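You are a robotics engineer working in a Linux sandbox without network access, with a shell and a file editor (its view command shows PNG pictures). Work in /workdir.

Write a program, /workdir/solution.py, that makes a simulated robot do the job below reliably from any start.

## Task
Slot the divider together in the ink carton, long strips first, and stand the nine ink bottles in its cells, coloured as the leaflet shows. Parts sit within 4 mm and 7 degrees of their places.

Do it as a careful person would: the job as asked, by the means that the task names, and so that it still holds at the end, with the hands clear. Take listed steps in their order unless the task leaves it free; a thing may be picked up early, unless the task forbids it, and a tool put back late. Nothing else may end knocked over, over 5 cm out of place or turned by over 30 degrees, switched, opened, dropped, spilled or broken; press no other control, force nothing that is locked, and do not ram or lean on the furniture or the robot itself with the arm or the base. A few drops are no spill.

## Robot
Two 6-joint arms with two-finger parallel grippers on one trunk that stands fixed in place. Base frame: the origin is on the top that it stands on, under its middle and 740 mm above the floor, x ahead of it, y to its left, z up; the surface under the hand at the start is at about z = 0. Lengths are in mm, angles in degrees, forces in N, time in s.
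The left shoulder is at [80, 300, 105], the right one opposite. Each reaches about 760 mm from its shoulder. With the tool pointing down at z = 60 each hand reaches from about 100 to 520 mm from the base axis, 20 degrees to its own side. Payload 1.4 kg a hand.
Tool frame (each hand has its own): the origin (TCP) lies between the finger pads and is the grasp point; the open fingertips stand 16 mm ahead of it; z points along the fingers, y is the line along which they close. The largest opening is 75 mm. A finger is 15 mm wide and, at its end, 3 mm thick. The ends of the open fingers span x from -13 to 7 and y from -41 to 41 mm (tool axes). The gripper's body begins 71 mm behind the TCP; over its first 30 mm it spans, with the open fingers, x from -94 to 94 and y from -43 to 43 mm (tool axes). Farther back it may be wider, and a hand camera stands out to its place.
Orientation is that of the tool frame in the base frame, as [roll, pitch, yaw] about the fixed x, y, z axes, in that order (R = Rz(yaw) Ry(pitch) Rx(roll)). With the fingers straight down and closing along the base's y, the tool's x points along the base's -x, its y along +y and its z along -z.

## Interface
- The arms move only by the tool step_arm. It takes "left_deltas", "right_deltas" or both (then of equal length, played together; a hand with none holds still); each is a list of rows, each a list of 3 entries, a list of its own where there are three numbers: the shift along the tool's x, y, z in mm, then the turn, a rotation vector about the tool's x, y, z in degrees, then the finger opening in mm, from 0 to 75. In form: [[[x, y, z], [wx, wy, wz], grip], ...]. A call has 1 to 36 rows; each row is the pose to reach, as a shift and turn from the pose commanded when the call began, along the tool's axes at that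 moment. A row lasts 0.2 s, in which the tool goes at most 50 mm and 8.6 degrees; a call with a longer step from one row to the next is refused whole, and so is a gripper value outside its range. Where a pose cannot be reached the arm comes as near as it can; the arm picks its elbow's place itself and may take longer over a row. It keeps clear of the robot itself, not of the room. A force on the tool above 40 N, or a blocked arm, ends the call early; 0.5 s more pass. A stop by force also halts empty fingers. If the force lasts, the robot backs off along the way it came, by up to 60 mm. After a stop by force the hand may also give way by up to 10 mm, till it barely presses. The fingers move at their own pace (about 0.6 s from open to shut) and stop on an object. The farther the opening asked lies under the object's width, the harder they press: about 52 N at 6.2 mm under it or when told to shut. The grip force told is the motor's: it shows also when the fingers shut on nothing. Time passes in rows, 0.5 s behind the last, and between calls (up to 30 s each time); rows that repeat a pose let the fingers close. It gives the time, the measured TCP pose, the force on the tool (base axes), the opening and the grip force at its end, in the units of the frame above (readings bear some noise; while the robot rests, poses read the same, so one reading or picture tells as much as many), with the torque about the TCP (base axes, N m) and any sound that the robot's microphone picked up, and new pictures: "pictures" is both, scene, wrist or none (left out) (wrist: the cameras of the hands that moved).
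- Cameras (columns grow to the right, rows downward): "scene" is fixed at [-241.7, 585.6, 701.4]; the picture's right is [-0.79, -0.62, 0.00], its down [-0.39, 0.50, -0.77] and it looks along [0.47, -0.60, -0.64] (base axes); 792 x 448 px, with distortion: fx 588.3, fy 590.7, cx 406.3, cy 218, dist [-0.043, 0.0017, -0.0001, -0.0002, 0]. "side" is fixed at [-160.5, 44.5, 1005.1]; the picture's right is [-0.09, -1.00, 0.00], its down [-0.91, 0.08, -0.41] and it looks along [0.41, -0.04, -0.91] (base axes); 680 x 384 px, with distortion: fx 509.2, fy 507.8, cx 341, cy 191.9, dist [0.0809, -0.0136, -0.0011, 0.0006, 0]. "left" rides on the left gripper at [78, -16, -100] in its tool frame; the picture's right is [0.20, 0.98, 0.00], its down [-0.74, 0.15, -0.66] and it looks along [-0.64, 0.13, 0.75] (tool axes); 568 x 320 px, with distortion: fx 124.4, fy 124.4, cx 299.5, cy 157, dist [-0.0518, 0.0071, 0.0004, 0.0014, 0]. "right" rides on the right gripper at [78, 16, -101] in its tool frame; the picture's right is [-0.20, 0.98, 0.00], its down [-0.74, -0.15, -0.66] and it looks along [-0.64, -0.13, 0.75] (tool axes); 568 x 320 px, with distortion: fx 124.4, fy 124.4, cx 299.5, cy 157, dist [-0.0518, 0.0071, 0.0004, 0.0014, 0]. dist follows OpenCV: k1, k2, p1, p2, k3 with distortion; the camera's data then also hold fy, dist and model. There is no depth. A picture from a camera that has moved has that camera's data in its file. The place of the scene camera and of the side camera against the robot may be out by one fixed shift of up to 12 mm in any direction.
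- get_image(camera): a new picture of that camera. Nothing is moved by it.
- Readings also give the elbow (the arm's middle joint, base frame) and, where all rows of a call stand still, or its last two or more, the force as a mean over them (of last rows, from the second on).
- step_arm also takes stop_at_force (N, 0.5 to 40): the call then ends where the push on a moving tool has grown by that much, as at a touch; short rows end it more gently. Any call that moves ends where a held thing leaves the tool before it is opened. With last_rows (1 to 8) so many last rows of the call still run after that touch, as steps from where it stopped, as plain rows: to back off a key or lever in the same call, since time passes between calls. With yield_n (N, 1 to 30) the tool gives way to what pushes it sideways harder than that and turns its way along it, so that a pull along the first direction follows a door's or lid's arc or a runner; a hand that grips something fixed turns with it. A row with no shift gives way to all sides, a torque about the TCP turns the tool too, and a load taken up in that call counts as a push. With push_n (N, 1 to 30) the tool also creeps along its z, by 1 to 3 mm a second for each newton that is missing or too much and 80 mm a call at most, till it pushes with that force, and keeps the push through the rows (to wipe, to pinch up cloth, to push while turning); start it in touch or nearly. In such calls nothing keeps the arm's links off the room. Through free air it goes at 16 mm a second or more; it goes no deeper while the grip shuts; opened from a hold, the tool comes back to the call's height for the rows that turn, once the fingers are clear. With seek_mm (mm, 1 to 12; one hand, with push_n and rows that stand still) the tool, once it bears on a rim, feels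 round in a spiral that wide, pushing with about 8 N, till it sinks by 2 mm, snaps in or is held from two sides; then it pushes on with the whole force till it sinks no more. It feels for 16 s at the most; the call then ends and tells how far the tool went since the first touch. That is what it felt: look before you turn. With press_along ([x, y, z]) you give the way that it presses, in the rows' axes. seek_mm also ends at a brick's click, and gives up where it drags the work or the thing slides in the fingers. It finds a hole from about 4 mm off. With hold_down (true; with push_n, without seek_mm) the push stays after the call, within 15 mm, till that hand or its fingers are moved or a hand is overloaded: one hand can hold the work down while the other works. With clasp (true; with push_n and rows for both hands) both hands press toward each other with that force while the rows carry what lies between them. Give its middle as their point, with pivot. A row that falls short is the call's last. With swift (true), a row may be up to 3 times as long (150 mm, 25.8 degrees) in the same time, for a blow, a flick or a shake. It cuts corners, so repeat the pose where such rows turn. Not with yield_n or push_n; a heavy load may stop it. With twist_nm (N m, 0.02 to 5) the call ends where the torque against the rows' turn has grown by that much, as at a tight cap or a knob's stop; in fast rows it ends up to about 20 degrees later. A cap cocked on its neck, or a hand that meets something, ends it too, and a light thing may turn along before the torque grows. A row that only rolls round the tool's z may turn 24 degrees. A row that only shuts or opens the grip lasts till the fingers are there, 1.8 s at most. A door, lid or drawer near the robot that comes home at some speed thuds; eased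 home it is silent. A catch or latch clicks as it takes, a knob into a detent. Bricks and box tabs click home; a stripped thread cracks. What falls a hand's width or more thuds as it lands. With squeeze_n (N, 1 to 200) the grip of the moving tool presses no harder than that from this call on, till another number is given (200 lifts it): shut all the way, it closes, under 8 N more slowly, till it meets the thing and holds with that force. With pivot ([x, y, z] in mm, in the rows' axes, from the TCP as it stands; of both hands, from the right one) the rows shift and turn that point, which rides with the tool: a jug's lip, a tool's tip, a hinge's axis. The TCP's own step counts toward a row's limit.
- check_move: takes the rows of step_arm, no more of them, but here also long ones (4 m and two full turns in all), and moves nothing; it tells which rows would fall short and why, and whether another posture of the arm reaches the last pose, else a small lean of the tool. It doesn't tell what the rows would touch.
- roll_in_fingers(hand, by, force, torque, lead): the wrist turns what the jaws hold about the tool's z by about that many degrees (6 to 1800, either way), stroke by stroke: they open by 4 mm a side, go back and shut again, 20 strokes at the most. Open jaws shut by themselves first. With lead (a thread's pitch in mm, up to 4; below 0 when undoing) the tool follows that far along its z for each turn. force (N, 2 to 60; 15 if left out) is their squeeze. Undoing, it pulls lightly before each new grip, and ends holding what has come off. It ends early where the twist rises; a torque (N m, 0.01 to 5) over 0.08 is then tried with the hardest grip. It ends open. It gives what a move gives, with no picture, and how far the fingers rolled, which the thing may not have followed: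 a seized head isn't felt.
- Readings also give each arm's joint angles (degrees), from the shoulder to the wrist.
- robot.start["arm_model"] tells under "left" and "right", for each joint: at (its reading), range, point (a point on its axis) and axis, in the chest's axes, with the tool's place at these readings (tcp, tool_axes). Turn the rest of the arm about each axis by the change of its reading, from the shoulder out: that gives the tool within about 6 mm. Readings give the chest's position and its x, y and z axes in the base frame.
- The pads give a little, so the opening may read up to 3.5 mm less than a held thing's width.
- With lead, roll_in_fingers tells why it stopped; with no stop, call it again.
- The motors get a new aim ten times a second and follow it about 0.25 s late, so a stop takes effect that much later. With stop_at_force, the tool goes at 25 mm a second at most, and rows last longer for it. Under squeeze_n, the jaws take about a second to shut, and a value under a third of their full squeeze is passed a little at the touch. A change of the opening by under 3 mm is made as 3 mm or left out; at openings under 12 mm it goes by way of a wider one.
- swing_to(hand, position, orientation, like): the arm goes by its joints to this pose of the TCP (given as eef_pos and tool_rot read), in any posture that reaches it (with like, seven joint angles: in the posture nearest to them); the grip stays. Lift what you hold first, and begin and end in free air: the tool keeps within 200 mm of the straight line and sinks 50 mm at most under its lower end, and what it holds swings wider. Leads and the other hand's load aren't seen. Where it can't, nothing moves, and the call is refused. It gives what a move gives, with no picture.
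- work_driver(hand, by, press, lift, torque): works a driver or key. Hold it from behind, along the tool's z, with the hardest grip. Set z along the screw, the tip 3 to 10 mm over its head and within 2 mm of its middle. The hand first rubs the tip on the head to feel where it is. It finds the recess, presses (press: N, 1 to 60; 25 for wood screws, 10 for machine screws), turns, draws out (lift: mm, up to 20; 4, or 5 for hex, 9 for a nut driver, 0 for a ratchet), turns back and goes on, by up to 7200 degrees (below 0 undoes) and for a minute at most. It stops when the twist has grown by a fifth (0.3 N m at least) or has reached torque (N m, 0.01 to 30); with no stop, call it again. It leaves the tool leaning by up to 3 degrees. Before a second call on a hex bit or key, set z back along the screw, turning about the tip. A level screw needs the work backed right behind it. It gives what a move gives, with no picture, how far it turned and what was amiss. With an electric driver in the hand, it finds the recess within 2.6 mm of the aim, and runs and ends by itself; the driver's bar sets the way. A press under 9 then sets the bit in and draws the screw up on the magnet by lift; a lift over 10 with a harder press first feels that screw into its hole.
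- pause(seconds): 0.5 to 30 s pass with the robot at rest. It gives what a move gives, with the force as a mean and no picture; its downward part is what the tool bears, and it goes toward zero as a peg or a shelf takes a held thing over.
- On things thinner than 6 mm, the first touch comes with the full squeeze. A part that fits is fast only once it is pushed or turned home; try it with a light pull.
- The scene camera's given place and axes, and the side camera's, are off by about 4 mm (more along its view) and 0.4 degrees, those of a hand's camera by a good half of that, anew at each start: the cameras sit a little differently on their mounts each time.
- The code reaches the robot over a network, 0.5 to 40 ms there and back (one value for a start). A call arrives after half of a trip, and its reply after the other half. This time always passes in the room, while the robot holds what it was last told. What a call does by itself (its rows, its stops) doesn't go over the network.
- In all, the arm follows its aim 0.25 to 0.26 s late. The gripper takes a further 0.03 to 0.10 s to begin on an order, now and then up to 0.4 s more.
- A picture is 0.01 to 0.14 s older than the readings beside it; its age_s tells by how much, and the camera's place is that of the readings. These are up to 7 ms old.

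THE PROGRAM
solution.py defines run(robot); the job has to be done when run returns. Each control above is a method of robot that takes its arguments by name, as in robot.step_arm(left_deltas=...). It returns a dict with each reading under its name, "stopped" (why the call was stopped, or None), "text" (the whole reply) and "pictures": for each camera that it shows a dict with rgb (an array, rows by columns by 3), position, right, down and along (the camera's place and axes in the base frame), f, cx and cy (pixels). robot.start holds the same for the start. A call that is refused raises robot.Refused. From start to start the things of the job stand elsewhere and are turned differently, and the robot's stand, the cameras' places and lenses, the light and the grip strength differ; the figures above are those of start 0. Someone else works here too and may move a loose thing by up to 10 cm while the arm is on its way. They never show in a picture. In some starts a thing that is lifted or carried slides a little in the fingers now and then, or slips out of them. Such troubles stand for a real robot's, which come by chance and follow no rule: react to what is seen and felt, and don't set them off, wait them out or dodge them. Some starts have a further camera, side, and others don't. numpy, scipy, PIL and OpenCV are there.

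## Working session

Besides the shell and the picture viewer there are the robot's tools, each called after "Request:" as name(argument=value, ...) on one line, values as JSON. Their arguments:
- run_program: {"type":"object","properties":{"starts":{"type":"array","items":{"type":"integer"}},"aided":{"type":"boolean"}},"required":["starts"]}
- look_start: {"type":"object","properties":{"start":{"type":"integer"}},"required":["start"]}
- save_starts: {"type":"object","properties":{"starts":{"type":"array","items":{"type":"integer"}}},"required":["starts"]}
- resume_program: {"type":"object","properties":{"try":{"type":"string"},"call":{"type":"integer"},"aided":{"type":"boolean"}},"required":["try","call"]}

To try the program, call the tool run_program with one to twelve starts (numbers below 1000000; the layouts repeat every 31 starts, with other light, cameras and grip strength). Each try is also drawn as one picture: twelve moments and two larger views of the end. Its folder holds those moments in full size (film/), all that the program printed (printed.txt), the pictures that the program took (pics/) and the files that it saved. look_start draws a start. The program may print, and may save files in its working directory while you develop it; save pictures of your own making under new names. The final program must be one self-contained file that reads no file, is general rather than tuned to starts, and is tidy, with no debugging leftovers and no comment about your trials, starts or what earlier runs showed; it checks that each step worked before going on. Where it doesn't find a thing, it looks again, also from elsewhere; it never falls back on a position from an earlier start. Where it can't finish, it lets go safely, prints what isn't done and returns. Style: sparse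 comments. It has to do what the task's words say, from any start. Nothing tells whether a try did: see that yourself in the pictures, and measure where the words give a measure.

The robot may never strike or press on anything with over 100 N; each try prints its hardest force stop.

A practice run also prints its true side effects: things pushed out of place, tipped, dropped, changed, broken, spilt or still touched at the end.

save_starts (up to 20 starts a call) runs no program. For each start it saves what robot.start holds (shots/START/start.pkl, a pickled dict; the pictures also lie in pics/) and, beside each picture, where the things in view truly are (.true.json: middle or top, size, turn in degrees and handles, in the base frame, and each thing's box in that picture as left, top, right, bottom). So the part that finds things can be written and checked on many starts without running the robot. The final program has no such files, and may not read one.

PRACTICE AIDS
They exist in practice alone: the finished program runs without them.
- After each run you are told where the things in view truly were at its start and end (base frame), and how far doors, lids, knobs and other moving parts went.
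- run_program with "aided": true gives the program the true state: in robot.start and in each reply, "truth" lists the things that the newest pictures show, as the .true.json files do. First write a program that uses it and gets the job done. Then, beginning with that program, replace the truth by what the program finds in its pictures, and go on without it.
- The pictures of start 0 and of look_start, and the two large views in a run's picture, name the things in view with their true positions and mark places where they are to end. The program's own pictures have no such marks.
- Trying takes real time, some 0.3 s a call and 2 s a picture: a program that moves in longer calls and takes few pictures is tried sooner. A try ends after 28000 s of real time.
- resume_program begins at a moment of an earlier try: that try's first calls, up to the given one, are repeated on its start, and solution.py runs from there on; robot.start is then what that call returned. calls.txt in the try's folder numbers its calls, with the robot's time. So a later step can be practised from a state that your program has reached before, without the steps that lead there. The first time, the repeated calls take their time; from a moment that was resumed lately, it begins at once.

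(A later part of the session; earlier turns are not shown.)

```bash
cd /workdir/dev; cat src/03_vision.py
```

```text
# ---------------------------------------------------------------- vision

# Hues as log(R/G) and log(B/G).
HUES = {"table": (-0.38, -0.10), "card": (0.14, -0.26), "pale": (-0.03, 0.0), "line": (-0.5, 0.6),
        "red": (1.2, 0.0), "green": (-0.95, -0.47), "blue": (-0.62, 0.68), "yellow": (0.14, -1.4)}
LUMA = np.array([0.299, 0.587, 0.114])
CHROMA = np.array([[1.0, -0.2], [-1.0, -0.2], [0.0, 0.4]])
Fit = namedtuple("Fit", "frame information support count")


class View:
    """One picture with its lens, its given place and how well each pixel matches each hue."""

    def __init__(self, picture):
        self.rgb = np.asarray(picture["rgb"], np.float32)
        self.focal = np.array([picture["f"], picture.get("fy", picture["f"])])
        self.centre = np.array([picture["cx"], picture["cy"]]) - 0.5
        self.dist = np.asarray(picture.get("dist", np.zeros(5)), float)
        self.frame = np.eye(4)
        axes = np.array([picture["right"], picture["down"], picture["along"]]).T
        self.frame[:3, :3], self.frame[:3, 3] = Rotation.from_matrix(axes).as_matrix(), picture["position"]
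        self.in_front = []
        self._maps = {}
        logs = np.log(cv2.GaussianBlur(self.rgb, (0, 0), 0.8) + 4)
        chroma = logs[..., [0, 2]] - logs[..., [1]]
        table = np.linalg.norm(chroma - HUES["table"], axis=-1) < 0.17
        self.cast, self.level = np.zeros(2), np.median(logs)
        if table.mean() > 0.03:
            self.cast, self.level = np.median(chroma[table], 0) - HUES["table"], np.median(logs[table])
        self.chroma, self.light = (chroma - self.cast).astype(np.float32), logs.mean(-1)

    def match(self, hue):
        if hue not in self._maps:
            self._maps[hue] = np.clip(self._match(hue), 0, 1).astype(np.float32)
        return self._maps[hue]

    def _match(self, hue):
        a, b = self.chroma[..., 0], self.chroma[..., 1]
        if hue.startswith("not "):
            return 1 - self.match(hue[4:])
        if hue == "line":
            return (b - a + 0.3) / 0.4
        if hue == "paper":
            return self.match("pale") * np.clip((self.light - self.level) / 0.35, 0, 1)
        if hue == "print":
            return 1 - self.match("paper") - self.match("table")
        if hue == "ink":
            return np.max([self.match(ink) for ink in INKS], 0)
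        aim = np.array(HUES[hue])
        if hue in INKS:
            base = np.array(HUES["table" if hue == "green" else "card" if hue == "yellow" else "pale"])
            way = aim - base
            along = ((a - base[0]) * way[0] + (b - base[1]) * way[1]) / (way @ way)
            across = abs((a - base[0]) * way[1] - (b - base[1]) * way[0]) / (way @ way)
            return np.clip((along - 0.25) / 0.3, 0, 1) * np.clip(2 - across / np.maximum(0.28 * along, 0.01), 0, 1)
        if hue == "card":
            a, b = a - np.clip(a - aim[0], 0, 0.15), b - np.clip(b - aim[1], -0.25, 0)
        return 1.7 - np.hypot(a - aim[0], b - aim[1]) / 0.13

    def project(self, points):
        """Pixels of points given in the camera's frame; far off for those that it cannot see."""
        depth = points[..., 2]
        x, y = points[..., 0] / np.maximum(depth, 1e-3), points[..., 1] / np.maximum(depth, 1e-3)
        k1, k2, p1, p2, k3 = self.dist
        limit = 1.5 * np.sum((np.array(self.rgb.shape[1::-1]) * 0.6 / self.focal) ** 2)
        r = np.minimum(x * x + y * y, limit)
        gain = 1 + r * (k1 + r * (k2 + r * k3))
        pixels = np.stack([x * gain + 2 * p1 * x * y + p2 * (r + 2 * x * x),
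                           y * gain + p1 * (r + 2 * y * y) + 2 * p2 * x * y], -1) * self.focal + self.centre
        return np.where((r < limit)[..., None], pixels, -1e4)

    def inside(self, pixels, margin=0):
        height, width = self.rgb.shape[:2]
        return ((pixels >= margin) & (pixels <= np.array([width, height]) - 1 - margin)).all(-1)

    def read(self, image, pixels):
        flat = pixels.reshape(-1, 2).astype(np.float32)
        padded = np.zeros((-(-len(flat) // 1024) * 1024 + 1024, 2), np.float32)
        padded[:len(flat)] = flat
        out = cv2.remap(image, padded.reshape(-1, 1024, 2), None, cv2.INTER_LINEAR)
        return out.reshape((-1,) + image.shape[2:])[:len(flat)].reshape(pixels.shape[:-1] + image.shape[2:])

    def visible(self, points):
        """Whether points in the camera's frame are in the picture and clear of known things in front."""
        return self.inside(self.project(points), 1) & (cast(np.zeros(3), points, self.in_front)[0] > 1)


def swatches(model, eye, fineness=18):
    """Points on and just round a model as the eye sees it, grouped by the hue that they should show."""
    anchors = model.edges(eye).points
    middle = (anchors.min(0) + anchors.max(0)) / 2
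    radius = np.linalg.norm(anchors - middle, axis=1).max() * 1.15 + 10
    forward = unit(middle - eye)
    across = unit(np.cross(forward, [0.6, 0.8, 0.0] if abs(forward[2]) > 0.9 else EZ))
    steps = grid(*[np.linspace(-radius, radius, 2 * fineness)] * 2)
    rays = middle - eye + steps[:, :1] * across + steps[:, 1:] * np.cross(forward, across)
    length, which, _ = cast(eye, rays, model.solids)
    halo = cast(eye, rays, placed(model.solids, np.eye(4), 10.0))[0]
    rim = (which < 0) & np.isfinite(halo)
    groups = {"not " + model.solids[0].hue: eye + rays[rim] * halo[rim, None]}
    hues = np.array([s.hue for s in model.solids] + [""])[which]
    for hue in sorted(set(hues) - {""}):
        groups[hue] = eye + rays[hues == hue] * length[hues == hue, None]
    stripes = anchors[model.edges(eye).kinds == STRIPE]
    stripes = stripes[cast(eye, stripes - eye, model.solids)[0] > 0.995]
    if len(stripes) > 20:
        groups["line"] = stripes[::2]
    return groups


def scores(view, groups, frame, shifts):
    """Mean match of the groups for each shift along the table; hidden points count as unsure."""
    to_camera = inverse(view.frame)
    moves = (np.c_[shifts, np.zeros(len(shifts))] @ to_camera[:3, :3].T).astype(np.float32)
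    total, weight = np.zeros(len(shifts)), 0.0
    for hue, points in groups.items():
        points = apply(to_camera @ frame, points).astype(np.float32)
        share = 0.4 if hue in ("line", "pale") else 1.0
        clear = cast(np.zeros(3), points, view.in_front)[0] > 1
        pixels = view.project(points[clear] + moves[:, None])
        inside = view.inside(pixels)
        unsure = 0.3 * (len(points) - inside.sum(1)) + 1e-3
        matched = (view.read(view.match(hue), pixels) * inside).sum(1)
        total += share * (matched + 0.4 * unsure) / (inside.sum(1) + unsure)
        weight += share
    return total / weight


def search(view, sample, guess, reach, swing, step):
    """The best x, y and yaw for a thing on the table near a guess; sample(eye) gives its swatches."""
    (x, y, yaw), best, turn = guess, 0.0, 10 * DEG
    for _ in range(3):
        count = np.ceil(np.broadcast_to(reach, 2) / step)
        shifts = grid(*[np.arange(-n, n + 1) * step for n in count])
        options = []
        for angle in yaw + np.arange(-round(swing / turn), round(swing / turn) + 1) * turn:
            trial = on_table(x, y, angle)
            score = scores(view, sample(apply(inverse(trial), view.frame[:3, 3])), trial, shifts)
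            options.append((score.max(), angle, *(shifts[score.argmax()] + [x, y])))
        best, yaw, x, y = max(options)
        reach, step, swing, turn = step * 1.2, step / 2.5, min(swing, turn * 0.8), turn / 2.5
    return np.array([x, y, yaw]), best


def blobs(view, hue, z, size, least, most):
    """Places over the table, at height z, where a hue fills a patch of the given size."""
    xs, ys = np.arange(-120, 740, 5.0), np.arange(-860, 620, 5.0)
    points = np.c_[grid(xs, ys), np.full(len(xs) * len(ys), z)]
    plan = view.read(view.match(hue), view.project(apply(inverse(view.frame), points))).reshape(len(xs), len(ys))
    plan = cv2.GaussianBlur(plan, (0, 0), size / 15)
    peaks = np.flatnonzero((plan == maximum_filter(plan, int(size / 5) + 3)) & (plan > least))
    return points[peaks[np.argsort(-plan.flat[peaks])[:most]], :2]


Marks = namedtuple("Marks", "points pixels normals strides kinds hues scales")


def sort_edges(view, model, frame):
    """The model's edge points that show, each with its kind and its normal in the picture.

    An outline parts its owner's hue from another one, and its normal points away from the owner.
    """
    eye = inverse(frame)[:3, 3]
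    points, tangents, spans, kinds, owners = model.edges(eye)
    seen = apply(frame, points)
    pixels = view.project(seen)
    sideways = unit(np.cross(points - eye, tangents))
    along = view.project(apply(frame, points + tangents)) - pixels
    normals = unit(along)[:, ::-1] * [-1, 1]
    scale = np.sum((view.project(apply(frame, points + sideways)) - pixels) * normals, -1)
    scale = np.where(abs(scale) < 1e-3, 1e-3, scale)
    probes = points[:, None] + (sideways / scale[:, None])[:, None] * np.array([-2.2, -0.5, 0.5, 2.2])[:, None]
    which = cast(eye, probes - eye, model.solids)[1]
    names = np.array([s.hue for s in model.solids] + [""])
    hues, own = names[owners], names[which] == names[owners][:, None]
    outline = (own[:, 1] != own[:, 2]) & (own[:, 0] == own[:, 1]) & (own[:, 2] == own[:, 3])
    keep = np.choose(kinds, [outline, own.all(1), np.linalg.norm(along, axis=1) > 0.45,
                             (which == owners[:, None]).all(1)])
    keep &= (cast(eye, points - eye, model.solids)[0] > 0.992) & view.visible(seen) & view.inside(pixels, 3)
    normals = np.where(((kinds == BRINK) | own[:, 2])[:, None], -normals, normals)
    strides = unit(along) * np.clip(np.linalg.norm(along, axis=1) * spans, 1.0, 11.0)[:, None]
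    return Marks(*[a[keep] for a in (points, pixels, normals, strides, kinds, hues, abs(scale))])


def find_edges(view, marks, reach):
    """How far along its normal each edge truly lies, in pixels, and the weight of that finding."""
    steps = np.arange(-reach - 5, reach + 5.01, 0.5)
    ramp = np.linspace(-1, 1, 15)
    trend = np.linalg.qr(np.vander(ramp, 3))[0]
    places = (marks.pixels[:, None, None] + steps[:, None, None] * marks.normals[:, None, None]
              + ramp[:, None] * marks.strides[:, None, None])
    patch = view.read(view.rgb, places) / np.exp(view.level)
    response, gate = np.zeros((len(places), len(steps))), np.ones((len(places), len(steps)))

    def smoothed(values, sigma, shift=0.0):
        kernel = np.exp(-0.5 * ((steps[:, None] + shift - steps) / sigma) ** 2)
        return np.einsum("ts,ns...->nt...", kernel / kernel.sum(1, keepdims=True), values)

    # The cameras blur colour more than brightness, so each edge is placed by one of the two alone.
    light, tint = patch @ LUMA, patch.mean(2) @ CHROMA
    darkening = -np.gradient(smoothed(light.mean(2), 0.5), 0.5, axis=1)
    way = unit(smoothed(tint, 1.0, 3.0) - smoothed(tint, 1.0, -3.0))
    change = np.sum(np.gradient(smoothed(tint, 1.0), 0.5, axis=1) * way, -1)
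    for hue in set(marks.hues):
        rows = np.flatnonzero((marks.hues == hue) & (marks.kinds <= BRINK))
        if not len(rows):
            continue
        match = view.read(view.match(hue), places[rows]).mean(2) if hue else np.ones((len(rows), len(steps)))
        inner, outer = smoothed(match, 0.7, -2.5), smoothed(match, 0.7, 2.5)
        outline = marks.kinds[rows, None] == OUTLINE
        response[rows] = np.where(outline & (hue != "pale"), change[rows] / 0.04, darkening[rows] / 0.09)
        gate[rows] = np.clip(np.where(outline, inner - outer, smoothed(match, 0.7, 1.0)) * 2.5, 0, 1)
    rows = marks.kinds == STRIPE
    blue = patch[rows].mean(2) @ [-1, 0, 1]
    response[rows] = (smoothed(blue, 0.7) - np.maximum(smoothed(blue, 0.7, -3), smoothed(blue, 0.7, 3)) * (reach > 3)
                      - smoothed(blue, 3.0) * (reach <= 3)) / 0.2
    for row in np.flatnonzero(marks.kinds == FLUTES):
        shades = np.log(light[row] + 0.25)
        ripple = (shades - shades @ trend @ trend.T).var(1)
        energy = np.sqrt(smoothed(ripple[None], max(marks.scales[row] * 1.2, 0.8))[0])
        response[row] = (energy - np.percentile(energy, 25)) / 0.07
    window = np.exp(-0.5 * (steps / (1.5 * reach)) ** 2) * (abs(steps) <= reach)
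    peak, rows = (response * gate * window).argmax(1).clip(3, len(steps) - 4), np.arange(len(places))
    strength = (response * gate)[rows, peak]
    peak += np.stack([response[rows, peak + k] for k in range(-2, 3)]).argmax(0) - 2
    left, top, right = (response[rows, peak + k] for k in (-1, 0, 1))
    offsets = steps[peak] + 0.25 * np.clip((left - right) / np.minimum(left + right - 2 * top, -1e-6), -2, 2)
    found = (strength > 0.22) & (top >= np.maximum(left, right)) & (abs(offsets) < reach)
    return offsets, np.clip(strength, 0, 1) ** 2 * found * np.array([1.0, 1.0, 0.5, 2.0])[marks.kinds]


def fit(view, model, guess, spread, start=None, reaches=(7, 5, 3, 2, 1.5, 1.5)):
    """Refines a thing's frame, as the camera has it, by the edges in the picture.

    spread is the covariance of the guess, in the thing's axes.
    """
    prior, frame = np.linalg.inv(spread), guess if start is None else start
    information, support, count = np.zeros((6, 6)), 0.0, 0
    probe = np.diag([0.1] * 3 + [0.001] * 3)
    for reach in reaches:
        marks = sort_edges(view, model, frame)
        if len(marks.points) < 8:
            return Fit(frame, np.zeros((6, 6)), 0.0, 0)
        offsets, weights = find_edges(view, marks, reach)
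        slopes = np.stack([np.sum((view.project(apply(nudged(frame, d), marks.points)) - marks.pixels)
                                  * marks.normals, -1) / d.sum() for d in probe], -1)
        step, away = np.zeros(6), between(guess, frame)
        for tolerance in np.array([3, 2, 1.5, 1, 1, 1]) * max(reach / 4, 0.5):
            trust = weights / (1 + ((offsets - slopes @ step) / tolerance) ** 2) ** 2 / max(reach / 3, 0.5) ** 2
            information = slopes.T @ (slopes * trust[:, None])
            step = np.linalg.solve(information + prior, slopes.T @ (trust * offsets) - prior @ away)
        frame = nudged(frame, step)
        good = (weights > 0) & (abs(offsets - slopes @ step) < 0.8)
        support, count = np.average(good, weights=np.array([1.0, 0.001, 0.3, 1.0])[marks.kinds]), int(good.sum())
    return Fit(frame, information, support, count)


def shades(view, points):
    """Brightness along rows of points in the camera's frame, less its slow changes."""
    light = np.log(view.read(view.rgb @ LUMA.astype(np.float32), view.project(points.astype(np.float32))) + 4)
    return light - gaussian_filter1d(light, 4.0)


def top_edge(length, across):
    along = np.arange(1.0, length - 1, 0.8) - length / 2
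    return grid(across, along, [STRIP_HEIGHT / 2])[:, [1, 0, 2]].reshape(len(across), -1, 3)


def zigzag(view, length, frame):
    """How clearly a strip's fluted top edge shows within a few mm of the frame, and how far to its side."""
    across = np.arange(-6.0, 6.1, 0.5)
    points = top_edge(length, across)
    seen = apply(frame, points)
    pixels = view.project(seen[12])
    clear = view.visible(seen[12] * 0.99) & (np.linalg.norm(np.gradient(pixels, axis=0), axis=1) > 0.36)
    if clear.sum() < 30:
        return 0.0, 0.0
    light = shades(view, seen)
    ripple = (light[4:] - light[:-4]) * clear
    wave = ripple * np.exp(2j * np.pi * points[0, :, 0] / FLUTE_PITCH)
    tuned = (2 * abs(gaussian_filter1d(wave, 10.0)) ** 2 / gaussian_filter1d(clear + 1e-6, 10.0))[:, clear].sum(1)
    shares = tuned / (gaussian_filter1d(ripple ** 2, 10.0)[:, clear] + 0.002).sum(1)
    return shares[3:-3].max(), across[2:-2][gaussian_filter1d(tuned, 0.7).argmax()]


class Flutes:
    """The pattern on a held strip's top edge; it tells how the strip has slid between the fingers."""

    def __init__(self, view, kind, frame):
        points = top_edge(kind.span, [-1.3, 0, 1.3])
        self.points = points[:, view.visible(apply(frame, points[1]))]
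        self.pattern = shades(view, apply(frame, self.points))

    def patterns(self, view, frames, clear):
        seen = np.einsum("nij,rkj->nrki", frames[:, :3, :3], self.points) + frames[:, None, None, :3, 3]
        return unit((shades(view, seen) * clear).reshape(len(frames), -1))

    def find(self, view, frame, pinch):
        """The strip's frame near a guess, turning about the pinch point, and how well the pattern matches there."""
        clear = view.visible(apply(frame, self.points[1]))
        pattern, best = unit((self.pattern * clear).ravel()), np.zeros(3)
        # A short stretch of the pattern matches in many places, so it takes more to be believed.
        doubt = max(0.02, 1.2 / max(clear.sum(), 1))
        for step, counts in [(1.0, (7, 8, 16)), (0.25, (4, 4, 4))]:
            moves = best + grid(*[np.arange(-n, n + 1) for n in counts]) * step * [1.0, 1.5, 1.5]
            frames = np.tile(np.eye(4), (len(moves), 1, 1))
            frames[:, :3, :3] = Rotation.from_rotvec(moves[:, 2:] * DEG * EY).as_matrix()
            frames[:, :3, 3] = pinch + moves[:, :1] * EX + moves[:, 1:2] * EZ - frames[:, :3, :3] @ pinch
            frames = frame @ frames
            batches = np.array_split(frames, len(frames) // 300 + 1)
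            match = np.concatenate([self.patterns(view, batch, clear) @ pattern for batch in batches])
            k = (match - doubt * np.sqrt(np.linalg.norm(moves, axis=1))).argmax()
            best = moves[k]
        return frames[k], match[k]


class Outline:
    """A held bottle's outline; it tells how the bottle has slid between the fingers."""

    def __init__(self, view, kind, frame):
        self.model = kind.model
        spread = np.diag(limits((2, 1, 2), (0.7, 0.7, 0.01)) ** 2)
        found = fit(view, self.model, frame, spread, reaches=(3, 2, 1.5, 1.5))
        # The outline tells the distance poorly, so that is partly kept as it was before the grasp.
        before, after = (apply(each, BOTTLE_HEIGHT / 2 * EZ) for each in (frame, found.frame))
        self.offset = pose(0.6 * unit(before) * (unit(before) @ (before - after)) * (found.support > 0.55))

    def find(self, view, frame, pinch):
        pivot = np.r_[np.cross(pinch, EY), EY] * 3 * DEG
        spread = np.diag(limits((0.5, 0.4, 2.5), (0.3, 0.1, 0.01)) ** 2) + np.outer(pivot, pivot)
        found = fit(view, self.model, inverse(self.offset) @ frame, spread)
        return self.offset @ found.frame, found.support * (found.count >= 12)


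def on_sheet(right, up):
    """Points of the leaflet; its origin is the middle of its lower edge, and x points behind it."""
    right, up = grid(np.atleast_1d(right), np.atleast_1d(up)).T
    return np.c_[up * np.sin(SHEET_LEAN), -right, up * np.cos(SHEET_LEAN)]


def leaflet_swatches(eye):
    rows = np.arange(20, 250, 32)
    return {"paper": np.vstack([on_sheet(np.arange(-200, 201, 25), [5, 13]), on_sheet([-204, 205], rows),
                                on_sheet([-100, 0, 101], rows[:6])]),
            "print": np.vstack([on_sheet([-160, -145, -55, -40, 45, 60], [55, 75, 170, 190]),
                                on_sheet([140, 155], [165, 185])]),
            "ink": CHART,
            "table": on_sheet(np.arange(-200, 201, 25), 0) - 8 * EX}


def read_chart(view, frame):
    """The inks of the leaflet's view from above, row by row from the top left, and how clear they are."""
    shifts = on_sheet(*[np.arange(-16, 17, 2)] * 2)
    points = CHART[:, None] + on_sheet([-4, 0, 4], [-4, 0, 4])
    pixels = view.project(apply(inverse(view.frame) @ frame, shifts[:, None, None] + points))
    matches = np.stack([view.read(view.match(ink), pixels).mean(-1) for ink in INKS], -1)
    ranked = np.sort(matches, -1)
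    margins = ranked[..., -1] - ranked[..., -2]
    best = (margins.mean(1) + margins.min(1)).argmax()
    return tuple(INKS[k] for k in matches[best].argmax(1)), margins[best].min()


CHART = np.vstack([on_sheet(150 + 29.5 * np.array([-1, 0, 1]), 70 + 26.5 * row) for row in (1, 0, -1)])
```

```bash
cd /workdir/dev; cat src/06_scene.py; cat wrap.py; ls /workdir /workdir/tries 2>/dev/null | tail -20
```

```text
# ---------------------------------------------------------------- what stands where

BOTTLES = {ink: BottleModel(ink) for ink in INKS}
BOTTLE_BULK = [hull(np.vstack([ring(21.5, 0, 8), ring(21.5, 50, 8), ring(15.2, 61, 8)])),
               hull(np.vstack([ring(15.2, 0, 8), ring(15.2, BOTTLE_HEIGHT, 8)]))]
TABLE = box((-900, -1500, -100), (1500, 1500, 0))
POLE = [hull(np.vstack([ring(55, 0, 8), ring(55, 85, 8)])), hull(np.vstack([ring(38, 0, 8), ring(32, 900, 8)]))]
# How a bottle may come to rest on or against the carton and the stand: its middle's height, and its slope in degrees.
ATTITUDES = {"carton": [(66, 0), (63, 27), (63, -27), (63, 55), (57, -50), (44, 90), (44, -90), (87, 90),
                        (40, 40), (40, -40)],
             "stand": [(42, 0), (61, 90), (30, 22), (30, -22)]}
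LEAFLET_BULK = [hull(np.vstack([on_sheet([-215, 215], [0, 300]), on_sheet([-215, 215], 0) + 140 * EX]))]


class Thing:
    """Something that stands on the table; value holds its x, y and yaw.

    doubt is how far off these may be when it is first seen, and jitter how far they may creep between looks.
    """

    doubt, jitter = np.array([60, 60, 15 * DEG]), np.array([1, 1, 0.5 * DEG])

    def __init__(self, name, model, value):
        self.name, self.model, self.value, self.contents = name, model, np.array(value, float), []
        self.votes, self.score, self.lost = 0, 0.0, False

    @property
    def frame(self):
        return self.frame_at(self.value)

    @property
    def round(self):
        return self.name in INKS

    def frame_at(self, value):
        return on_table(*value)

    def bulk(self):
        return placed(BOTTLE_BULK if self.name in INKS else self.model.solids + self.contents, self.frame)

    def seek(self, view, reach, swing, step=6.0):
        """The value near its own that the picture suits best, and how well."""
        attitude = self.frame_at(np.r_[0, 0, 0, self.value[3:]])

        def sample(eye):
            groups = swatches(self.model, apply(inverse(attitude), eye))
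            return {hue: apply(attitude, points) for hue, points in groups.items()}

        place, score = search(view, sample, self.value[:3], reach, 0 if self.round else swing, step)
        return np.r_[place, self.value[3:]], score


class Fallen(Thing):
    """A bottle that has fallen; value holds its middle's x and y, its cap's heading, its height and its slope."""

    round, jitter = False, np.array([1.5, 1.5, DEG, 0.2, 0.2 * DEG])

    def __init__(self, ink, place, heading=0.0, height=BOTTLE_RADIUS, slope=0.0):
        super().__init__(ink, BOTTLES[ink], [*place, heading, height, slope])
        self.doubt = np.r_[Thing.doubt, (0.5, 0.5 * DEG) if height == BOTTLE_RADIUS else (10, 12 * DEG)]

    def frame_at(self, value):
        x, y, heading, height, slope = value
        return on_table(x, y, heading) @ pose(height * EZ, (np.pi / 2 - slope) * EY) @ pose(-BOTTLE_HEIGHT / 2 * EZ)


def standing(ink, place):
    return Thing(ink, BOTTLES[ink], [*place, 0])


class FixedCamera:
    """value holds the shift and turn of its true place from the given one."""

    def __init__(self, name, picture):
        self.name, self.given, self.value = name, View(picture).frame, np.zeros(6)


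def nearest(things, place, reach):
    distances = {thing: np.linalg.norm(thing.value[:2] - place) for thing in things}
    return min((thing for thing in things if distances[thing] < reach), key=distances.get, default=None)


class Scene:
    """One Kalman filter over the things' places, the arms' joint errors and the fixed cameras' errors."""

    def __init__(self, robot):
        self.robot, self.rows, self.spread = robot, {}, np.zeros((0, 0))
        self.arms = [Arm(robot, name) for name in ("left", "right")]
        self.cameras = [FixedCamera(name, picture) for name, picture in robot.start["pictures"].items()
                        if name not in ("left", "right")]
        for arm, other in (self.arms, self.arms[::-1]):
            arm.keep_clear = robot_bulk(arm, other)
            self.add(arm, np.radians([1.5, 2, 2, 2, 2, 1.5]))
        for camera in self.cameras:
            self.add(camera, [7.0] * 3 + [0.4 * DEG] * 3)
        self.pictured = {arm: arm.joints for arm in self.arms}
        self.mounts = {arm: [] for arm in self.arms}
        self.things, self.carton, self.stand, self.views, self.upset = [], None, None, [], False
        self.leaflet, self.leaflet_score, self.charts = None, 0.0, Counter()

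    @property
    def bottles(self):
        return [thing for thing in self.things if thing.name in INKS]

    @property
    def chart_known(self):
        return max(self.charts.values(), default=0) > 1

    def add(self, member, sigmas):
        self.rows[member] = len(self.spread) + np.arange(len(sigmas))
        self.spread = np.pad(self.spread, (0, len(sigmas)))
        self.loosen(member, sigmas)

    def loosen(self, member, sigmas):
        self.spread[self.rows[member], self.rows[member]] += np.square(sigmas)

    def look(self, eye):
        reply = self.robot.get_image(camera=eye.name)
        view = View(reply["pictures"][eye.name])
        view.eye, view.hand = eye, []
        view.room = POLE + [solid for arm in self.arms if arm is not eye for solid in arm_bulk(arm, arm.posture)]
        if eye in self.arms:
            eye.opening = reply.get(eye.name + "_grip_width", eye.opening)
            self.reply = reply #DEV
            if eye.opening > 70:
                self.find_fingers(view, eye)
            links = eye.posture - eye.value
            view.place = lambda value: eye.tool(links + value) @ eye.mount
            view.hand = placed(hand_solids(eye.opening), inverse(eye.mount), 2.0)
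            view.joints = eye.joints
        else:
            view.place = functools.partial(nudged, eye.given)
        self.prepare(view)
        return view

    def find_fingers(self, view, arm):
        """Sets the camera's place on the hand by where it sees the open fingers."""
        spread = np.diag([3.0] * 3 + [0.001] * 3) ** 2
        found = fit(view, finger_model(75.0), inverse(arm.mount), spread, reaches=(4, 3, 2, 1.5))
        if found.support > 0.55:
            self.mounts[arm].append(inverse(found.frame)[:3, 3])
            arm.mount[:3, 3] = np.median(self.mounts[arm], 0)

    def prepare(self, view, *subjects):
        """Brings the view's place up to date, and lists what may hide the subjects in it."""
        view.frame = view.place(view.eye.value)
        solids = view.room + [solid for thing in self.things for solid in
                              (placed(thing.contents, thing.frame, 1.5) if thing in subjects else thing.bulk())]
        if self.leaflet is not None:
            solids += placed(LEAFLET_BULK, self.leaflet)
        view.in_front = view.hand + placed(solids, inverse(view.frame))

    def fit_thing(self, view, thing, start, spread):
        """The fit, how unlikely it is, and the filter's change and new spread with it."""
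        def relative(change):
            return inverse(view.place(view.eye.value + change[:6])) @ thing.frame_at(thing.value + change[6:])

        rows = np.r_[self.rows[view.eye], self.rows[thing]]
        guess = relative(np.zeros(len(rows)))
        slopes = np.stack([between(guess, relative(d)) for d in np.eye(len(rows)) * 1e-4], -1) * 1e4
        pixel = np.linalg.norm(guess[:3, 3]) / view.focal[0]
        noise = pixel * np.repeat([0.2, (0.7 if thing.name in INKS else 0.15) * DEG], 3)
        expected = slopes @ spread[np.ix_(rows, rows)] @ slopes.T + np.diag(noise ** 2)
        found = fit(view, thing.model, guess, expected, inverse(view.frame) @ thing.frame_at(start))
        prior, away = np.linalg.inv(expected), between(guess, found.frame)
        gain = spread[:, rows] @ slopes.T @ prior
        gained = expected - np.linalg.inv(prior + found.information)
        return found, away @ prior @ away, gain @ away, spread - gain @ gained @ gain.T

    def observe(self, view, thing, start, least):
        """Fits the thing's model to the picture and takes the result in; False if it does not fit."""
        if view.eye in self.arms and view.joints is not self.pictured[view.eye]:
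            # The links flex by a share of the joints' travel.
            self.loosen(view.eye, np.hypot(0.05 * DEG, 0.012 * (view.joints - self.pictured[view.eye])))
            self.pictured[view.eye] = view.joints
        self.prepare(view, thing)
        moved = self.spread.copy()
        moved[self.rows[thing], self.rows[thing]] += thing.doubt ** 2
        for spread in (self.spread, moved):
            found, surprise, change, spread = self.fit_thing(view, thing, start, spread)
            self.last = found, surprise #DEV
            if found.support >= least and found.count >= 12 and surprise < 30:
                self.spread, thing.lost = spread, False
                for member, rows in self.rows.items():
                    member.value = member.value + change[rows]
                self.prepare(view)
                return True
        return False

    def enter(self, view, thing, least):
        """Takes a newly seen thing in, if its model fits."""
        self.add(thing, thing.doubt)
        if not self.observe(view, thing, thing.value, least):
            del self.rows[thing]
            return False
        self.things.append(thing)
        return True

    def forget(self, thing):
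        self.things = [other for other in self.things if other is not thing]

    def discover(self, views, name, model, swing, least):
        """Takes the carton or the stand in from the view that shows it best."""
        options = []
        for view in views:
            self.prepare(view)
            for place in blobs(view, "card", 30, 110, 0.3, 3):
                pixel = np.linalg.norm(view.frame[:3, 3] - [*place, 0]) / view.focal[0]
                if pixel < 4.5 and not nearest([thing for thing in (self.carton, self.stand) if thing], place, 100):
                    thing = Thing(name, model, [*place, 0])
                    thing.value, score = thing.seek(view, 45, swing, 9.0)
                    options.append((score - 0.03 * pixel, view, thing))
        for score, view, thing in sorted(options, key=lambda option: -option[0]):
            if score > 0.56 and self.enter(view, thing, least):
                return thing
        return None

    def locate(self, view, thing, reaches):
        """Looks for a known thing in ever wider rounds about its place, and takes it in if it is there."""
        for reach in reaches:
            self.prepare(view, thing)
            start, score = thing.seek(view, reach, reach / 3 * DEG) if reach else (thing.value, 1.0)
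            # Fewer edges will do where a wide search by hue comes back to the same place.
            stays = reach > 100 and score > 0.7 and np.linalg.norm((start - thing.value)[:2]) < 15
            least = (0.55 if thing.name in INKS else 0.62) - 0.17 * stays
            if score > 0.5 and self.observe(view, thing, start, least):
                return True
        return False

    def spot_leaflet(self, view):
        view.frame, view.in_front = view.place(view.eye.value), []
        place, score = search(view, leaflet_swatches, (480, -80, 0), (170, 480), 10 * DEG, 8.0)
        chart, margin = read_chart(view, on_table(*place))
        margin *= max(Counter(chart).values()) < 7
        if score + 0.15 * margin > max(self.leaflet_score, 0.75):
            self.leaflet, self.leaflet_score = on_table(*place), score + 0.15 * margin
        if score > 0.6 and margin > 0.1:
            self.charts[chart] += margin

    def fallen(self, view, ink, place):
        """The fallen bottle that best explains a patch of ink which shows over this place, if any does."""
        def merit(option):
            spread = np.diag(limits(8, (10, 10, 0.01)) ** 2)
            found = fit(view, option.model, inverse(view.frame) @ option.frame, spread)
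            return option.score + 0.25 * found.support + 0.03 * (option.value[3] == BOTTLE_RADIUS)

        eye, options = view.frame[:3, 3], []
        attitudes = [(thing, *each) for thing in (self.carton, self.stand) if self.over(thing, place, 35)
                     for each in ATTITUDES[thing.name]]
        for thing, height, slope in attitudes + [(None, BOTTLE_RADIUS, 0)]:
            option = Fallen(ink, place + (place - eye[:2]) * (60 - height) / (eye[2] - 60), 0.0, height, slope * DEG)
            option.value, option.score = option.seek(view, 36, np.pi * (abs(slope) < 90))
            middle, leaning = option.value[:2], abs(slope) % 90 and height <= 40
            possible = self.over(thing, middle, 30 if leaning else 8) if thing else True
            possible &= height > 40 or not self.over(self.carton, middle, 0)
            axis = apply(inverse(view.frame) @ option.frame, np.outer([8, 24, 40, 56, 72], EZ))
            if possible and option.score > (0.74 if height > 40 else 0.8) and self.seated(view, ink, axis).mean() < 0.7:
                options.append(option)
        self.last_options = [(o, merit(o)) for o in options] #DEV
        return max(options, key=merit, default=None)

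    def seated(self, view, ink, points):
        """Whether the lines of sight to points in the camera's frame meet bottles of this ink in their cells."""
        solids = [solid for thing in self.things for solid in placed(thing.contents, thing.frame, 2.0)
                  if solid.hue == ink]
        return cast(np.zeros(3), points, placed(solids, inverse(view.frame)))[1] >= 0

    def spot_bottles(self, view):
        """Finds the bottles in view, and drops those that are plainly no longer there."""
        seen = [bottle for bottle in self.bottles if not bottle.round and self.locate(view, bottle, (0,))]
        for ink in INKS:
            self.prepare(view)
            for place in blobs(view, ink, 60, 30, 0.4, 10):
                known = [bottle for bottle in self.bottles if bottle.name == ink]
                self.prepare(view, nearest([bottle for bottle in known if bottle not in seen], place, 80))
                point = apply(inverse(view.frame), [(*place, 60)])
                if view.visible(point * 0.9 if self.upset else point).all() and not self.seated(view, ink, point).any():
                    seen.append(self.spot_bottle(view, ink, place, known, seen))
        for bottle in sorted(self.bottles, key=lambda bottle: bottle.score):
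            bottle.votes = min(bottle.votes + 1, 2) if bottle in seen else bottle.votes - 2 * self.absent(view, bottle)
            twins = [other for other in self.bottles if other is not bottle and other.name == bottle.name]
            if bottle.votes <= 0 or nearest(twins, bottle.value[:2], 25):
                self.forget(bottle)

    def spot_bottle(self, view, ink, place, known, seen):
        found, hidden_by = standing(ink, place), view.in_front
        if not self.over(self.carton, place, 0):
            found.value, found.score = found.seek(view, 36, 0)
        bottle = nearest(known, found.value[:2], 38)
        if bottle and bottle.round and bottle not in seen and found.score > (0.7 if self.upset else 0.55):
            if self.observe(view, bottle, found.value, 0.5):
                bottle.score = max(bottle.score, found.score)
                return bottle
        sharp = np.linalg.norm(view.frame[:3, 3] - [*place, 60]) < 3.2 * view.focal[0]
        if self.upset and sharp and found.score < 0.88:
            view.in_front = hidden_by
            other = self.fallen(view, ink, place)
            if other and other.score > found.score + 0.03:
                found, bottle = other, nearest(known, other.value[:2], 38)
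        if bottle in seen and bottle or found.score <= max(0.66, bottle.score if bottle else 0):
            return None
        things = self.things
        self.forget(bottle)
        if self.enter(view, found, 0.55):
            return found
        self.things = things
        return None

    @staticmethod
    def over(thing, place, margin):
        half = (CARTON if thing and thing.name == "carton" else STAND)[:2] / 2
        return bool(thing) and (abs(apply(inverse(thing.frame), [*place, 0])[:2]) < half + margin).all()

    def absent(self, view, bottle):
        """Whether the view shows the bottle's place well, and none of its ink there."""
        self.prepare(view, bottle)
        points = apply(inverse(view.frame) @ bottle.frame, np.vstack([ring(8, z, 4) for z in (50, 62, 74)]))
        clear = view.visible(points).all() and np.linalg.norm(points[0]) < 3.5 * view.focal[0]
        return clear and view.read(view.match(bottle.name), view.project(points)).mean() < 0.15

    def digest(self, views):
        self.views += views
        if not self.chart_known:
            for view in views:
                self.spot_leaflet(view)
        self.carton = self.carton or self.discover(views, "carton", carton_model(), 90 * DEG, 0.8)
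        self.stand = self.stand or self.discover(views, "stand", stand_model(range(4)), 180 * DEG, 0.6)
        for view in views:
            for thing in filter(None, (self.carton, self.stand)):
                self.locate(view, thing, (120 if thing.lost else 60,))
            self.spot_bottles(view)

    def bare(self):
        """Places on the table, and how far round each the last survey showed it bare."""
        xs, ys = np.arange(-40, 640, 10.0), np.arange(-800, 600, 10.0)
        places, votes = grid(xs, ys), 0.0
        for view in self.views:
            self.prepare(view)
            points = apply(inverse(view.frame), np.c_[places, np.zeros(len(places))])
            votes += view.visible(points) * (view.read(view.match("table"), view.project(points)) - 0.4)
        room = distance_transform_edt(np.pad((votes > 0).reshape(len(xs), len(ys)), 1))[1:-1, 1:-1]
        return places, 10 * room.ravel()

    def spots(self, arm):
        """Bare places in the arm's reach, the roomiest first."""
        places, room = self.bare()
        awkward = abs(np.linalg.norm(places - arm.points[0, :2], axis=1) - 340)
        remote, chosen = np.linalg.norm(places - self.carton.value[:2], axis=1), []
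        for k in np.argsort(0.3 * awkward + 0.1 * remote - np.minimum(room, 90)):
            if room[k] > 45 and awkward[k] < 150 and all(np.linalg.norm(places[k] - other) > 70 for other in chosen):
                chosen.append(places[k])
        return chosen[:10]
"""Development wrapper: logs what the job does."""
import lib,pickle,time,os,traceback
from lib import *
DROP=[None]; CFG={}; T0=time.time(); N=[0]; MOVES=[]; VIEWS=[]; TRUTH=[None]; FITS=[]
F=open('trace.txt','w',buffering=1)
def P(*a): print('%4.0f'%(time.time()-T0),*a,file=F)
class Spy:
    def __init__(s,robot,noside=False):
        s._r=robot; s.start=dict(robot.start); s.Refused=robot.Refused; s.n=0
        if noside: s.start['pictures']={k:v for k,v in robot.start['pictures'].items() if k!='side'}
    def __getattr__(s,k):
        f=getattr(s._r,k)
        def g(**kw):
            if k=='step_arm' and DROP[0] is not None:
                key=[x for x in kw if x.endswith('_deltas')][0]; rows=kw[key]
                if DROP[0]<len(rows)*0.2:
                    i=max(int(DROP[0]/0.2),0); DROP[0]=None
                    rows=[[a,b,50.0 if j>=i else c] for j,(a,b,c) in enumerate(rows[:i+2])]
                    f(**{**kw,key:rows}); r=dict(f(**{key:[[[0,0,0],[0,0,0],0.0]]},pictures='none')); s.n+=2; s.reply=r
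                    r['stopped']='FORCED: the held thing left the tool'; P('   call',s.n,'STOPPED',r['stopped']); return r
                DROP[0]-=len(rows)*0.2+0.5
            r=f(**kw); s.n+=1; s.reply=r
            if r.get('truth'): TRUTH[0]=r['truth']
            if r.get('stopped'): P('   call',s.n,'STOPPED',r['stopped'])
            for line in r['text'].split('\n'):
                if 'sound' in line or 'heard' in line: P('   call',s.n,line)
            return r
        return g
def hook(cls,name,after=None,before=None):
    f=getattr(cls,name)
    def g(self,*a,**k):
        if before: before(self,*a,**k)
        try: r=f(self,*a,**k)
        except Failed as e:
            pass
            raise
        if after: after(self,r,*a,**k)
        return r
    setattr(cls,name,g)
def fmt(v): return ' '.join('%.1f'%x for x in v)
def force(arm):
    r=arm.robot.reply; return np.array(r.get(arm.name+'_wrist_force',[0,0,0]))
def after_follow(arm,r,path,pace,learn=False,**k):
    MOVES.append((arm.name,*arm.log,arm.aim.copy(),arm.joints.copy(),arm.posture,arm.lag.copy(),force(arm),pace))
    e=between(arm.tool(arm.log[1]),arm.frame); R=arm.frame[:3,:3]
    P('      go#%d rows %d err %s | %s F %s'%(arm.robot.n,arm.log[4],fmt(R@e[:3]),fmt(np.degrees(arm.posture-arm.log[1])),fmt(force(arm))))
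hook(Arm,'follow',after_follow)
hook(Arm,'steer',lambda s,r,goal,carried,tol,**k:P('    steer %.1f'%r,fmt(show6(between(goal,s.frame@carried)))))
hook(Arm,'set_grip',lambda s,r,*a,**k:P('    grip',a,s.opening))
def after_scene_look(sc,view,eye):
    N[0]+=1; view.n=N[0]; VIEWS.append((view.n,view.eye.name,view.rgb.astype(np.uint8),view.focal,view.centre,view.dist,view.frame.copy(),TRUTH[0]))
hook(Scene,'look',after_scene_look)
def keep(view,tag,model,frame,extra=None):
    FITS.append((view.n,tag,model,frame,list(view.in_front),extra))
def after_look(job,view):
    if job.held and job.tracker is not CFG.get('tracker'):
        CFG['tracker']=job.tracker; DROP[0]=None
        if CFG['rng'].random()<CFG.get('drops' if job.held.width>CARD else 'strip_drops',0) and CFG.get('most',9)>0:
            CFG['most']=CFG.get('most',9)-1; DROP[0]=CFG['rng'].uniform(*CFG.get('when',(1.0,7.0))); P('DROP in %.1f s'%DROP[0])
    if job.held:
        m,c,fr,fro=job.last; d=show6(between(c,job.arm.mount@fr))
        P('  pic %d held %.2f'%(view.n,m),fmt(d),'w',job.arm.opening,'SLID' if abs(d).max()>2.5 or m<0.6 else '')
        front=view.in_front; view.in_front=fro; keep(view,'held',job.held.model,fr,inverse(job.arm.mount)@c); view.in_front=front
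    else: keep(view,'none',Model(),np.eye(4)) if 0 else None
hook(Job,'look',after_look)
def after_locate(job,view,thing,*a,**k):
    r=job.out
    f,s=job.scene.last
    rel=fmt(show6(between(thing.frame,job.arm.frame@job.carried)))
    if TRUTH[0] and thing.name=='carton':
        c=[t for t in TRUTH[0] if t['name']=='ink carton']; o=[t for t in TRUTH[0] if 'divider' in t['name'] or 'bottle' in t['name']]
        if c and o:
            C=on_table(*c[0]['centre'][:2],thing.value[2]+wrapped(c[0]['yaw']*DEG-thing.value[2],np.pi))
            mid=apply(inverse(thing.frame)@job.arm.frame@job.carried,[0,0,39.5*(job.held is not None and job.held.width>CARD)])
            t=min(o,key=lambda t:np.linalg.norm(apply(inverse(C),t['centre'])-mid))
            if job.held: rel+=' | true-est '+fmt(apply(inverse(C),t['centre'])-mid)+' tilt %d'%t['tilt']
            else: rel=' '.join('%s(%s)%d'%(t['name'][0],fmt(apply(inverse(C),t['centre'])),t['tilt']) for t in o if (abs(apply(inverse(C),t['centre']))<90).all() and ('divider' in t['name'] or t['tilt']>2 or t['centre'][2]>44))
    P('  pic %d %s out %.1f sup %.2f n %d surp %.0f at'%(view.n,thing.name,r,f.support,f.count,s),fmt(thing.value*[1,1,1/DEG,1,1/DEG][:len(thing.value)]),'| rel',rel)
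    job.scene.prepare(view,thing); keep(view,thing.name,thing.model,f.frame)
hook(Job,'check',after_locate)
def after_plan(job,p,kind,*a):
    c=inverse(p.carried)
    P('PLAN',kind.name.split()[0],type(p.part.kind).__name__[6:],'call',job.scene.robot.n,p.arm.name,'cost %.1f tilt %.0f x %.0f'%(p.cost,np.degrees(np.arctan2(c[0,2],-c[2,2])),c[0,3]),'pick %.0f place %.0f'%(yaw_of(p.pick.frames[0])/DEG,yaw_of(p.place.frames[0])/DEG),*(['way',p.place.entry.way.round(),'angle %.0f'%(p.place.entry.angle/DEG)] if p.place.entry else ['ASIDE',p.place.holder.value.round(1)]),type(p.part.holder).__name__,p.part.holder.value.round(1))
hook(Job,'choose',after_plan)
lib.NOTE=lambda t:P('NOTE',t)
hook(Strip,'shows',lambda k,r,view,frame:P('CHECK',r,'pic',view.n,'%.2f'%zigzag(view,k.span,frame)[0]))
def after_shows(k,r,view,frame):
    f=fit(view,k.model,frame,np.diag(limits((3,2,4),(1,1,0.01))**2)); P('CHECK',r,'pic',view.n,'%.2f'%f.support,f.count,fmt(between(frame,f.frame)[:3]))
hook(Bottle,'shows',after_shows)
def after_survey(job,r,*a):
    sc=job.scene
    P('SURVEY',sc.carton.value*[1,1,1/DEG],sc.stand.value*[1,1,1/DEG],sc.leaflet[:2,3],[(''.join(c[0] for c in k),round(float(v),1)) for k,v in sc.charts.items()],' '.join('%s%d(%.0f,%.0f%s)%.2f'%(b.name[0],b.votes,*b.value[:2],'' if b.round else ',LYING %.0f'%(b.value[2]/DEG),b.score) for b in sc.bottles))
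    if sc.upset:
        T={}
        for v in VIEWS[-len(sc.views):]:
            for t in v[-1] or []:
                if 'bottle' in t['name'] and (t['tilt']>3 or t['centre'][2]>45): T[(t['name'][0],*np.round(t['centre'][:2],-1))]=t
        P('TRUE fallen',*['%s(%s)t%d'%(t['name'][0],fmt(t['centre']),t['tilt']) for t in T.values()])
hook(Job,'survey',after_survey)
def dump(job,*a,**k):
    import copy
    sc=job.scene
    STATES.append((N[0],sc.robot.n,dict(arms=[(a.value,a.mount.copy(),a.joints,a.play) for a in sc.arms],things=[(t.name,t.value,t.score) for t in sc.things],views=[v.n for v in sc.views],cams=[c.value for c in sc.cameras],leaflet=sc.leaflet,slots=list(job.slots),strips=len(job.strips),bottles=len(sc.carton.contents)//2,arm=job.arm and job.arm.name,drift=job.drift.copy())))
STATES=[]
hook(Job,'choose',before=dump)
hook(Job,'depths',lambda job,r,*a:P('    depths',fmt(r)))
hook(Scene,'fallen',lambda sc,r,view,ink,place:r and P('      fallen? pic',view.n,ink,fmt(r.value*[1,1,1/DEG,1,1/DEG]),'%.2f'%r.score))
hook(Job,'settle',lambda job,r,*a:P('    settled',fmt(r)))
hook(Job,'lower',lambda job,r,*a:P('    lowered to',fmt((job.arm.frame@job.carried)[:3,3])))
def report():
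    T=TRUTH[0] and [v[-1] for v in VIEWS if v[-1] and any(t['name']=='ink carton' for t in v[-1])]
    if not T: return
    T=T[-1]; c=[t for t in T if t['name']=='ink carton'][0]; C=on_table(*c['centre'][:2],c['yaw']*DEG); out=[]
    for key,places in (('long',[s[:3,3] for s in STRIP_SEATS[:2]]),('short',[s[:3,3] for s in STRIP_SEATS[2:]]),('bottle',[s[:3,3]+39.5*EZ for s in CELLS])):
        e=[(min(np.linalg.norm(apply(inverse(C),t['centre'])-p) for p in places),t['tilt']) for t in T if key in t['name']]
        if e: out.append('%s %d: %.1f mm %d deg'%(key,len(e),*np.max(e,0)))
    print('worst',' | '.join(out)); P('WORST',*out)
def main(robot,body=None,noside=False,**cfg):
    CFG.update(cfg,rng=np.random.default_rng(int(np.asarray(robot.start['pictures']['scene']['rgb'],int).sum())))
    spy=Spy(robot,noside)
    try: (body or lib.run)(spy)
    except Exception: P(traceback.format_exc()); print(traceback.format_exc().strip().split('\n')[-1][:200])
    finally:
        report()
        pickle.dump(STATES,open('states.pkl','wb')); pickle.dump(MOVES,open('moves.pkl','wb'))
        FITS[:]=[(n,t,(m.__class__.__name__,m.solids[0].hue,getattr(m,'lines',None),[tuple(s) for s in m.solids]),fr,[tuple(s) for s in fs],e) for n,t,m,fr,fs,e in FITS]
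        pickle.dump((VIEWS,FITS),open('views.pkl','wb')); P('END'); print('real time %.0f s, %d pictures'%(time.time()-T0,N[0]))
def strips_only(robot,count=4):
    job=Job(robot); scene=job.scene
    try:
        for (size,_),seat in list(zip(STAND_SLOTS,STRIP_SEATS))[:count]:
            job.put(Strip(size),seat); job.strips.append((size,seat)); scene.carton.model=carton_model(job.strips)
    except Stuck as e: print('FAILED',e)
    job.clear_away()
/workdir:
dev
pics
runs
shots
solution.py
start0
```

```bash
cd /workdir; ls runs | tail -12; D=$(ls -d runs/030*233*); ls $D; grep -n "PLAN\|NOTE\|SURVEY" $D/trace.txt; cat dev/see.py
```

```text
029_start224
029_start227
030_start214
030_start221
030_start228
030_start229
030_start230
030_start231
030_start232
030_start233
030_start234
030_start235
calls.txt
film
film.png
moves.pkl
pics
printed.txt
solution.py
states.pkl
trace.txt
views.pkl
9: 125 SURVEY [ 378.85 -225.67   79.9 ] [386.39 -17.52 -66.83] [ 580.48 -335.36] [('bgrgygrgb', 1.4)] r2(511,-200)0.89 g2(214,-246)0.92 g2(448,-367)0.87 g2(381,-455)0.89 b2(240,-180)0.92 y2(413,-527)0.86 g2(381,-606)0.81 b2(177,-342)0.88 r2(188,-462)0.93
10: 131 PLAN long  call 18 right cost 1.9 tilt 10 x -3 pick 180 place -0 way [1. 0. 0.] angle 6 Thing [386.4 -17.5  -1.2]
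52: 184 NOTE astray [0. 0. 0.]
57: 189 PLAN long  call 50 right cost 1.9 tilt 10 x -3 pick 180 place 0 way [-1. -0. -0.] angle 6 Thing [385.9 -17.7  -1.2]
100: 225 NOTE astray [0. 0. 0.]
107: 235 PLAN short  call 83 right cost 3.8 tilt 20 x -2 pick 180 place -90 way [-0. -1.  0.] angle 7 Thing [386.8 -16.5  -1.2]
159: 283 PLAN short  call 119 right cost 11.1 tilt 48 x 50 pick 180 place -90 way [-0. -1.  0.] angle 7 Thing [387.2 -15.4  -1.2]
167: 296 NOTE the stand is no longer there
179: 343 SURVEY [ 381.35 -227.38   81.81] [386.95 -13.3  -66.52] [ 580.48 -335.36] [('bgrgygrgb', 1.4)] r2(513,-195)0.89 g2(216,-244)0.92 g2(450,-364)0.87 g2(385,-451)0.89 b2(241,-178)0.92 y2(417,-524)0.86 g2(388,-603)0.91 b2(180,-342)0.88 r2(192,-460)0.93
180: 345 PLAN short  call 147 right cost 11.7 tilt 48 x 50 pick 180 place -90 way [-0. -1.  0.] angle 7 Thing [386.9 -13.3  -1.2]
213: 389 NOTE first edge caught
247: 425 NOTE the short strip does not go down
250: 430 NOTE there is no way on for the short strip
251: 432 NOTE there is no way on for the short strip
252: 433 NOTE there is no way on for the short strip
253: 434 NOTE there is no way on for the short strip
# see.py run ncols scale crop pic[h]...   (h: only the held model; r: raw)
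from lib import *
import pickle,sys,glob
def load_run(run):
    d=sorted(glob.glob('/workdir/runs/'+run+'*'))[0]
    V,FT=pickle.load(open(d+'/views.pkl','rb')); views={}; fits=[]
    for n,name,rgb,focal,centre,dist,frame,truth in V:
        v=View(dict(rgb=rgb,f=focal[0],fy=focal[1],cx=centre[0]+.5,cy=centre[1]+.5,dist=dist,right=frame[:3,0],down=frame[:3,1],along=frame[:3,2],position=frame[:3,3])); v.truth=truth; v.name=name; views[n]=v
    for n,tag,(cls,hue,lines,solids),fr,front,extra in FT:
        if cls=='BottleModel': m=BOTTLES[hue]
        else: m=Model(); m.lines=lines; m.solids=[Solid(*s) for s in solids]
        fits.append((n,tag,m,fr,[Solid(*s) for s in front],extra))
    return views,fits
if __name__=='__main__':
    views,fits=load_run(sys.argv[1]); ims=[]; crop=tuple(map(int,sys.argv[4].split(',')))
    for a in sys.argv[5:]:
        n=int(a.rstrip('hrt')); v=views[n]; items=[]
        for k,tag,m,fr,front,e in fits:
            if k==n and a[-1]!='r' and (tag=='held')==(a[-1]=='h'): v.in_front=front; items.append((m,fr))
        ims.append(overlay(v,items,crop,float(sys.argv[3]),a))
    sheet(ims,int(sys.argv[2]))
```

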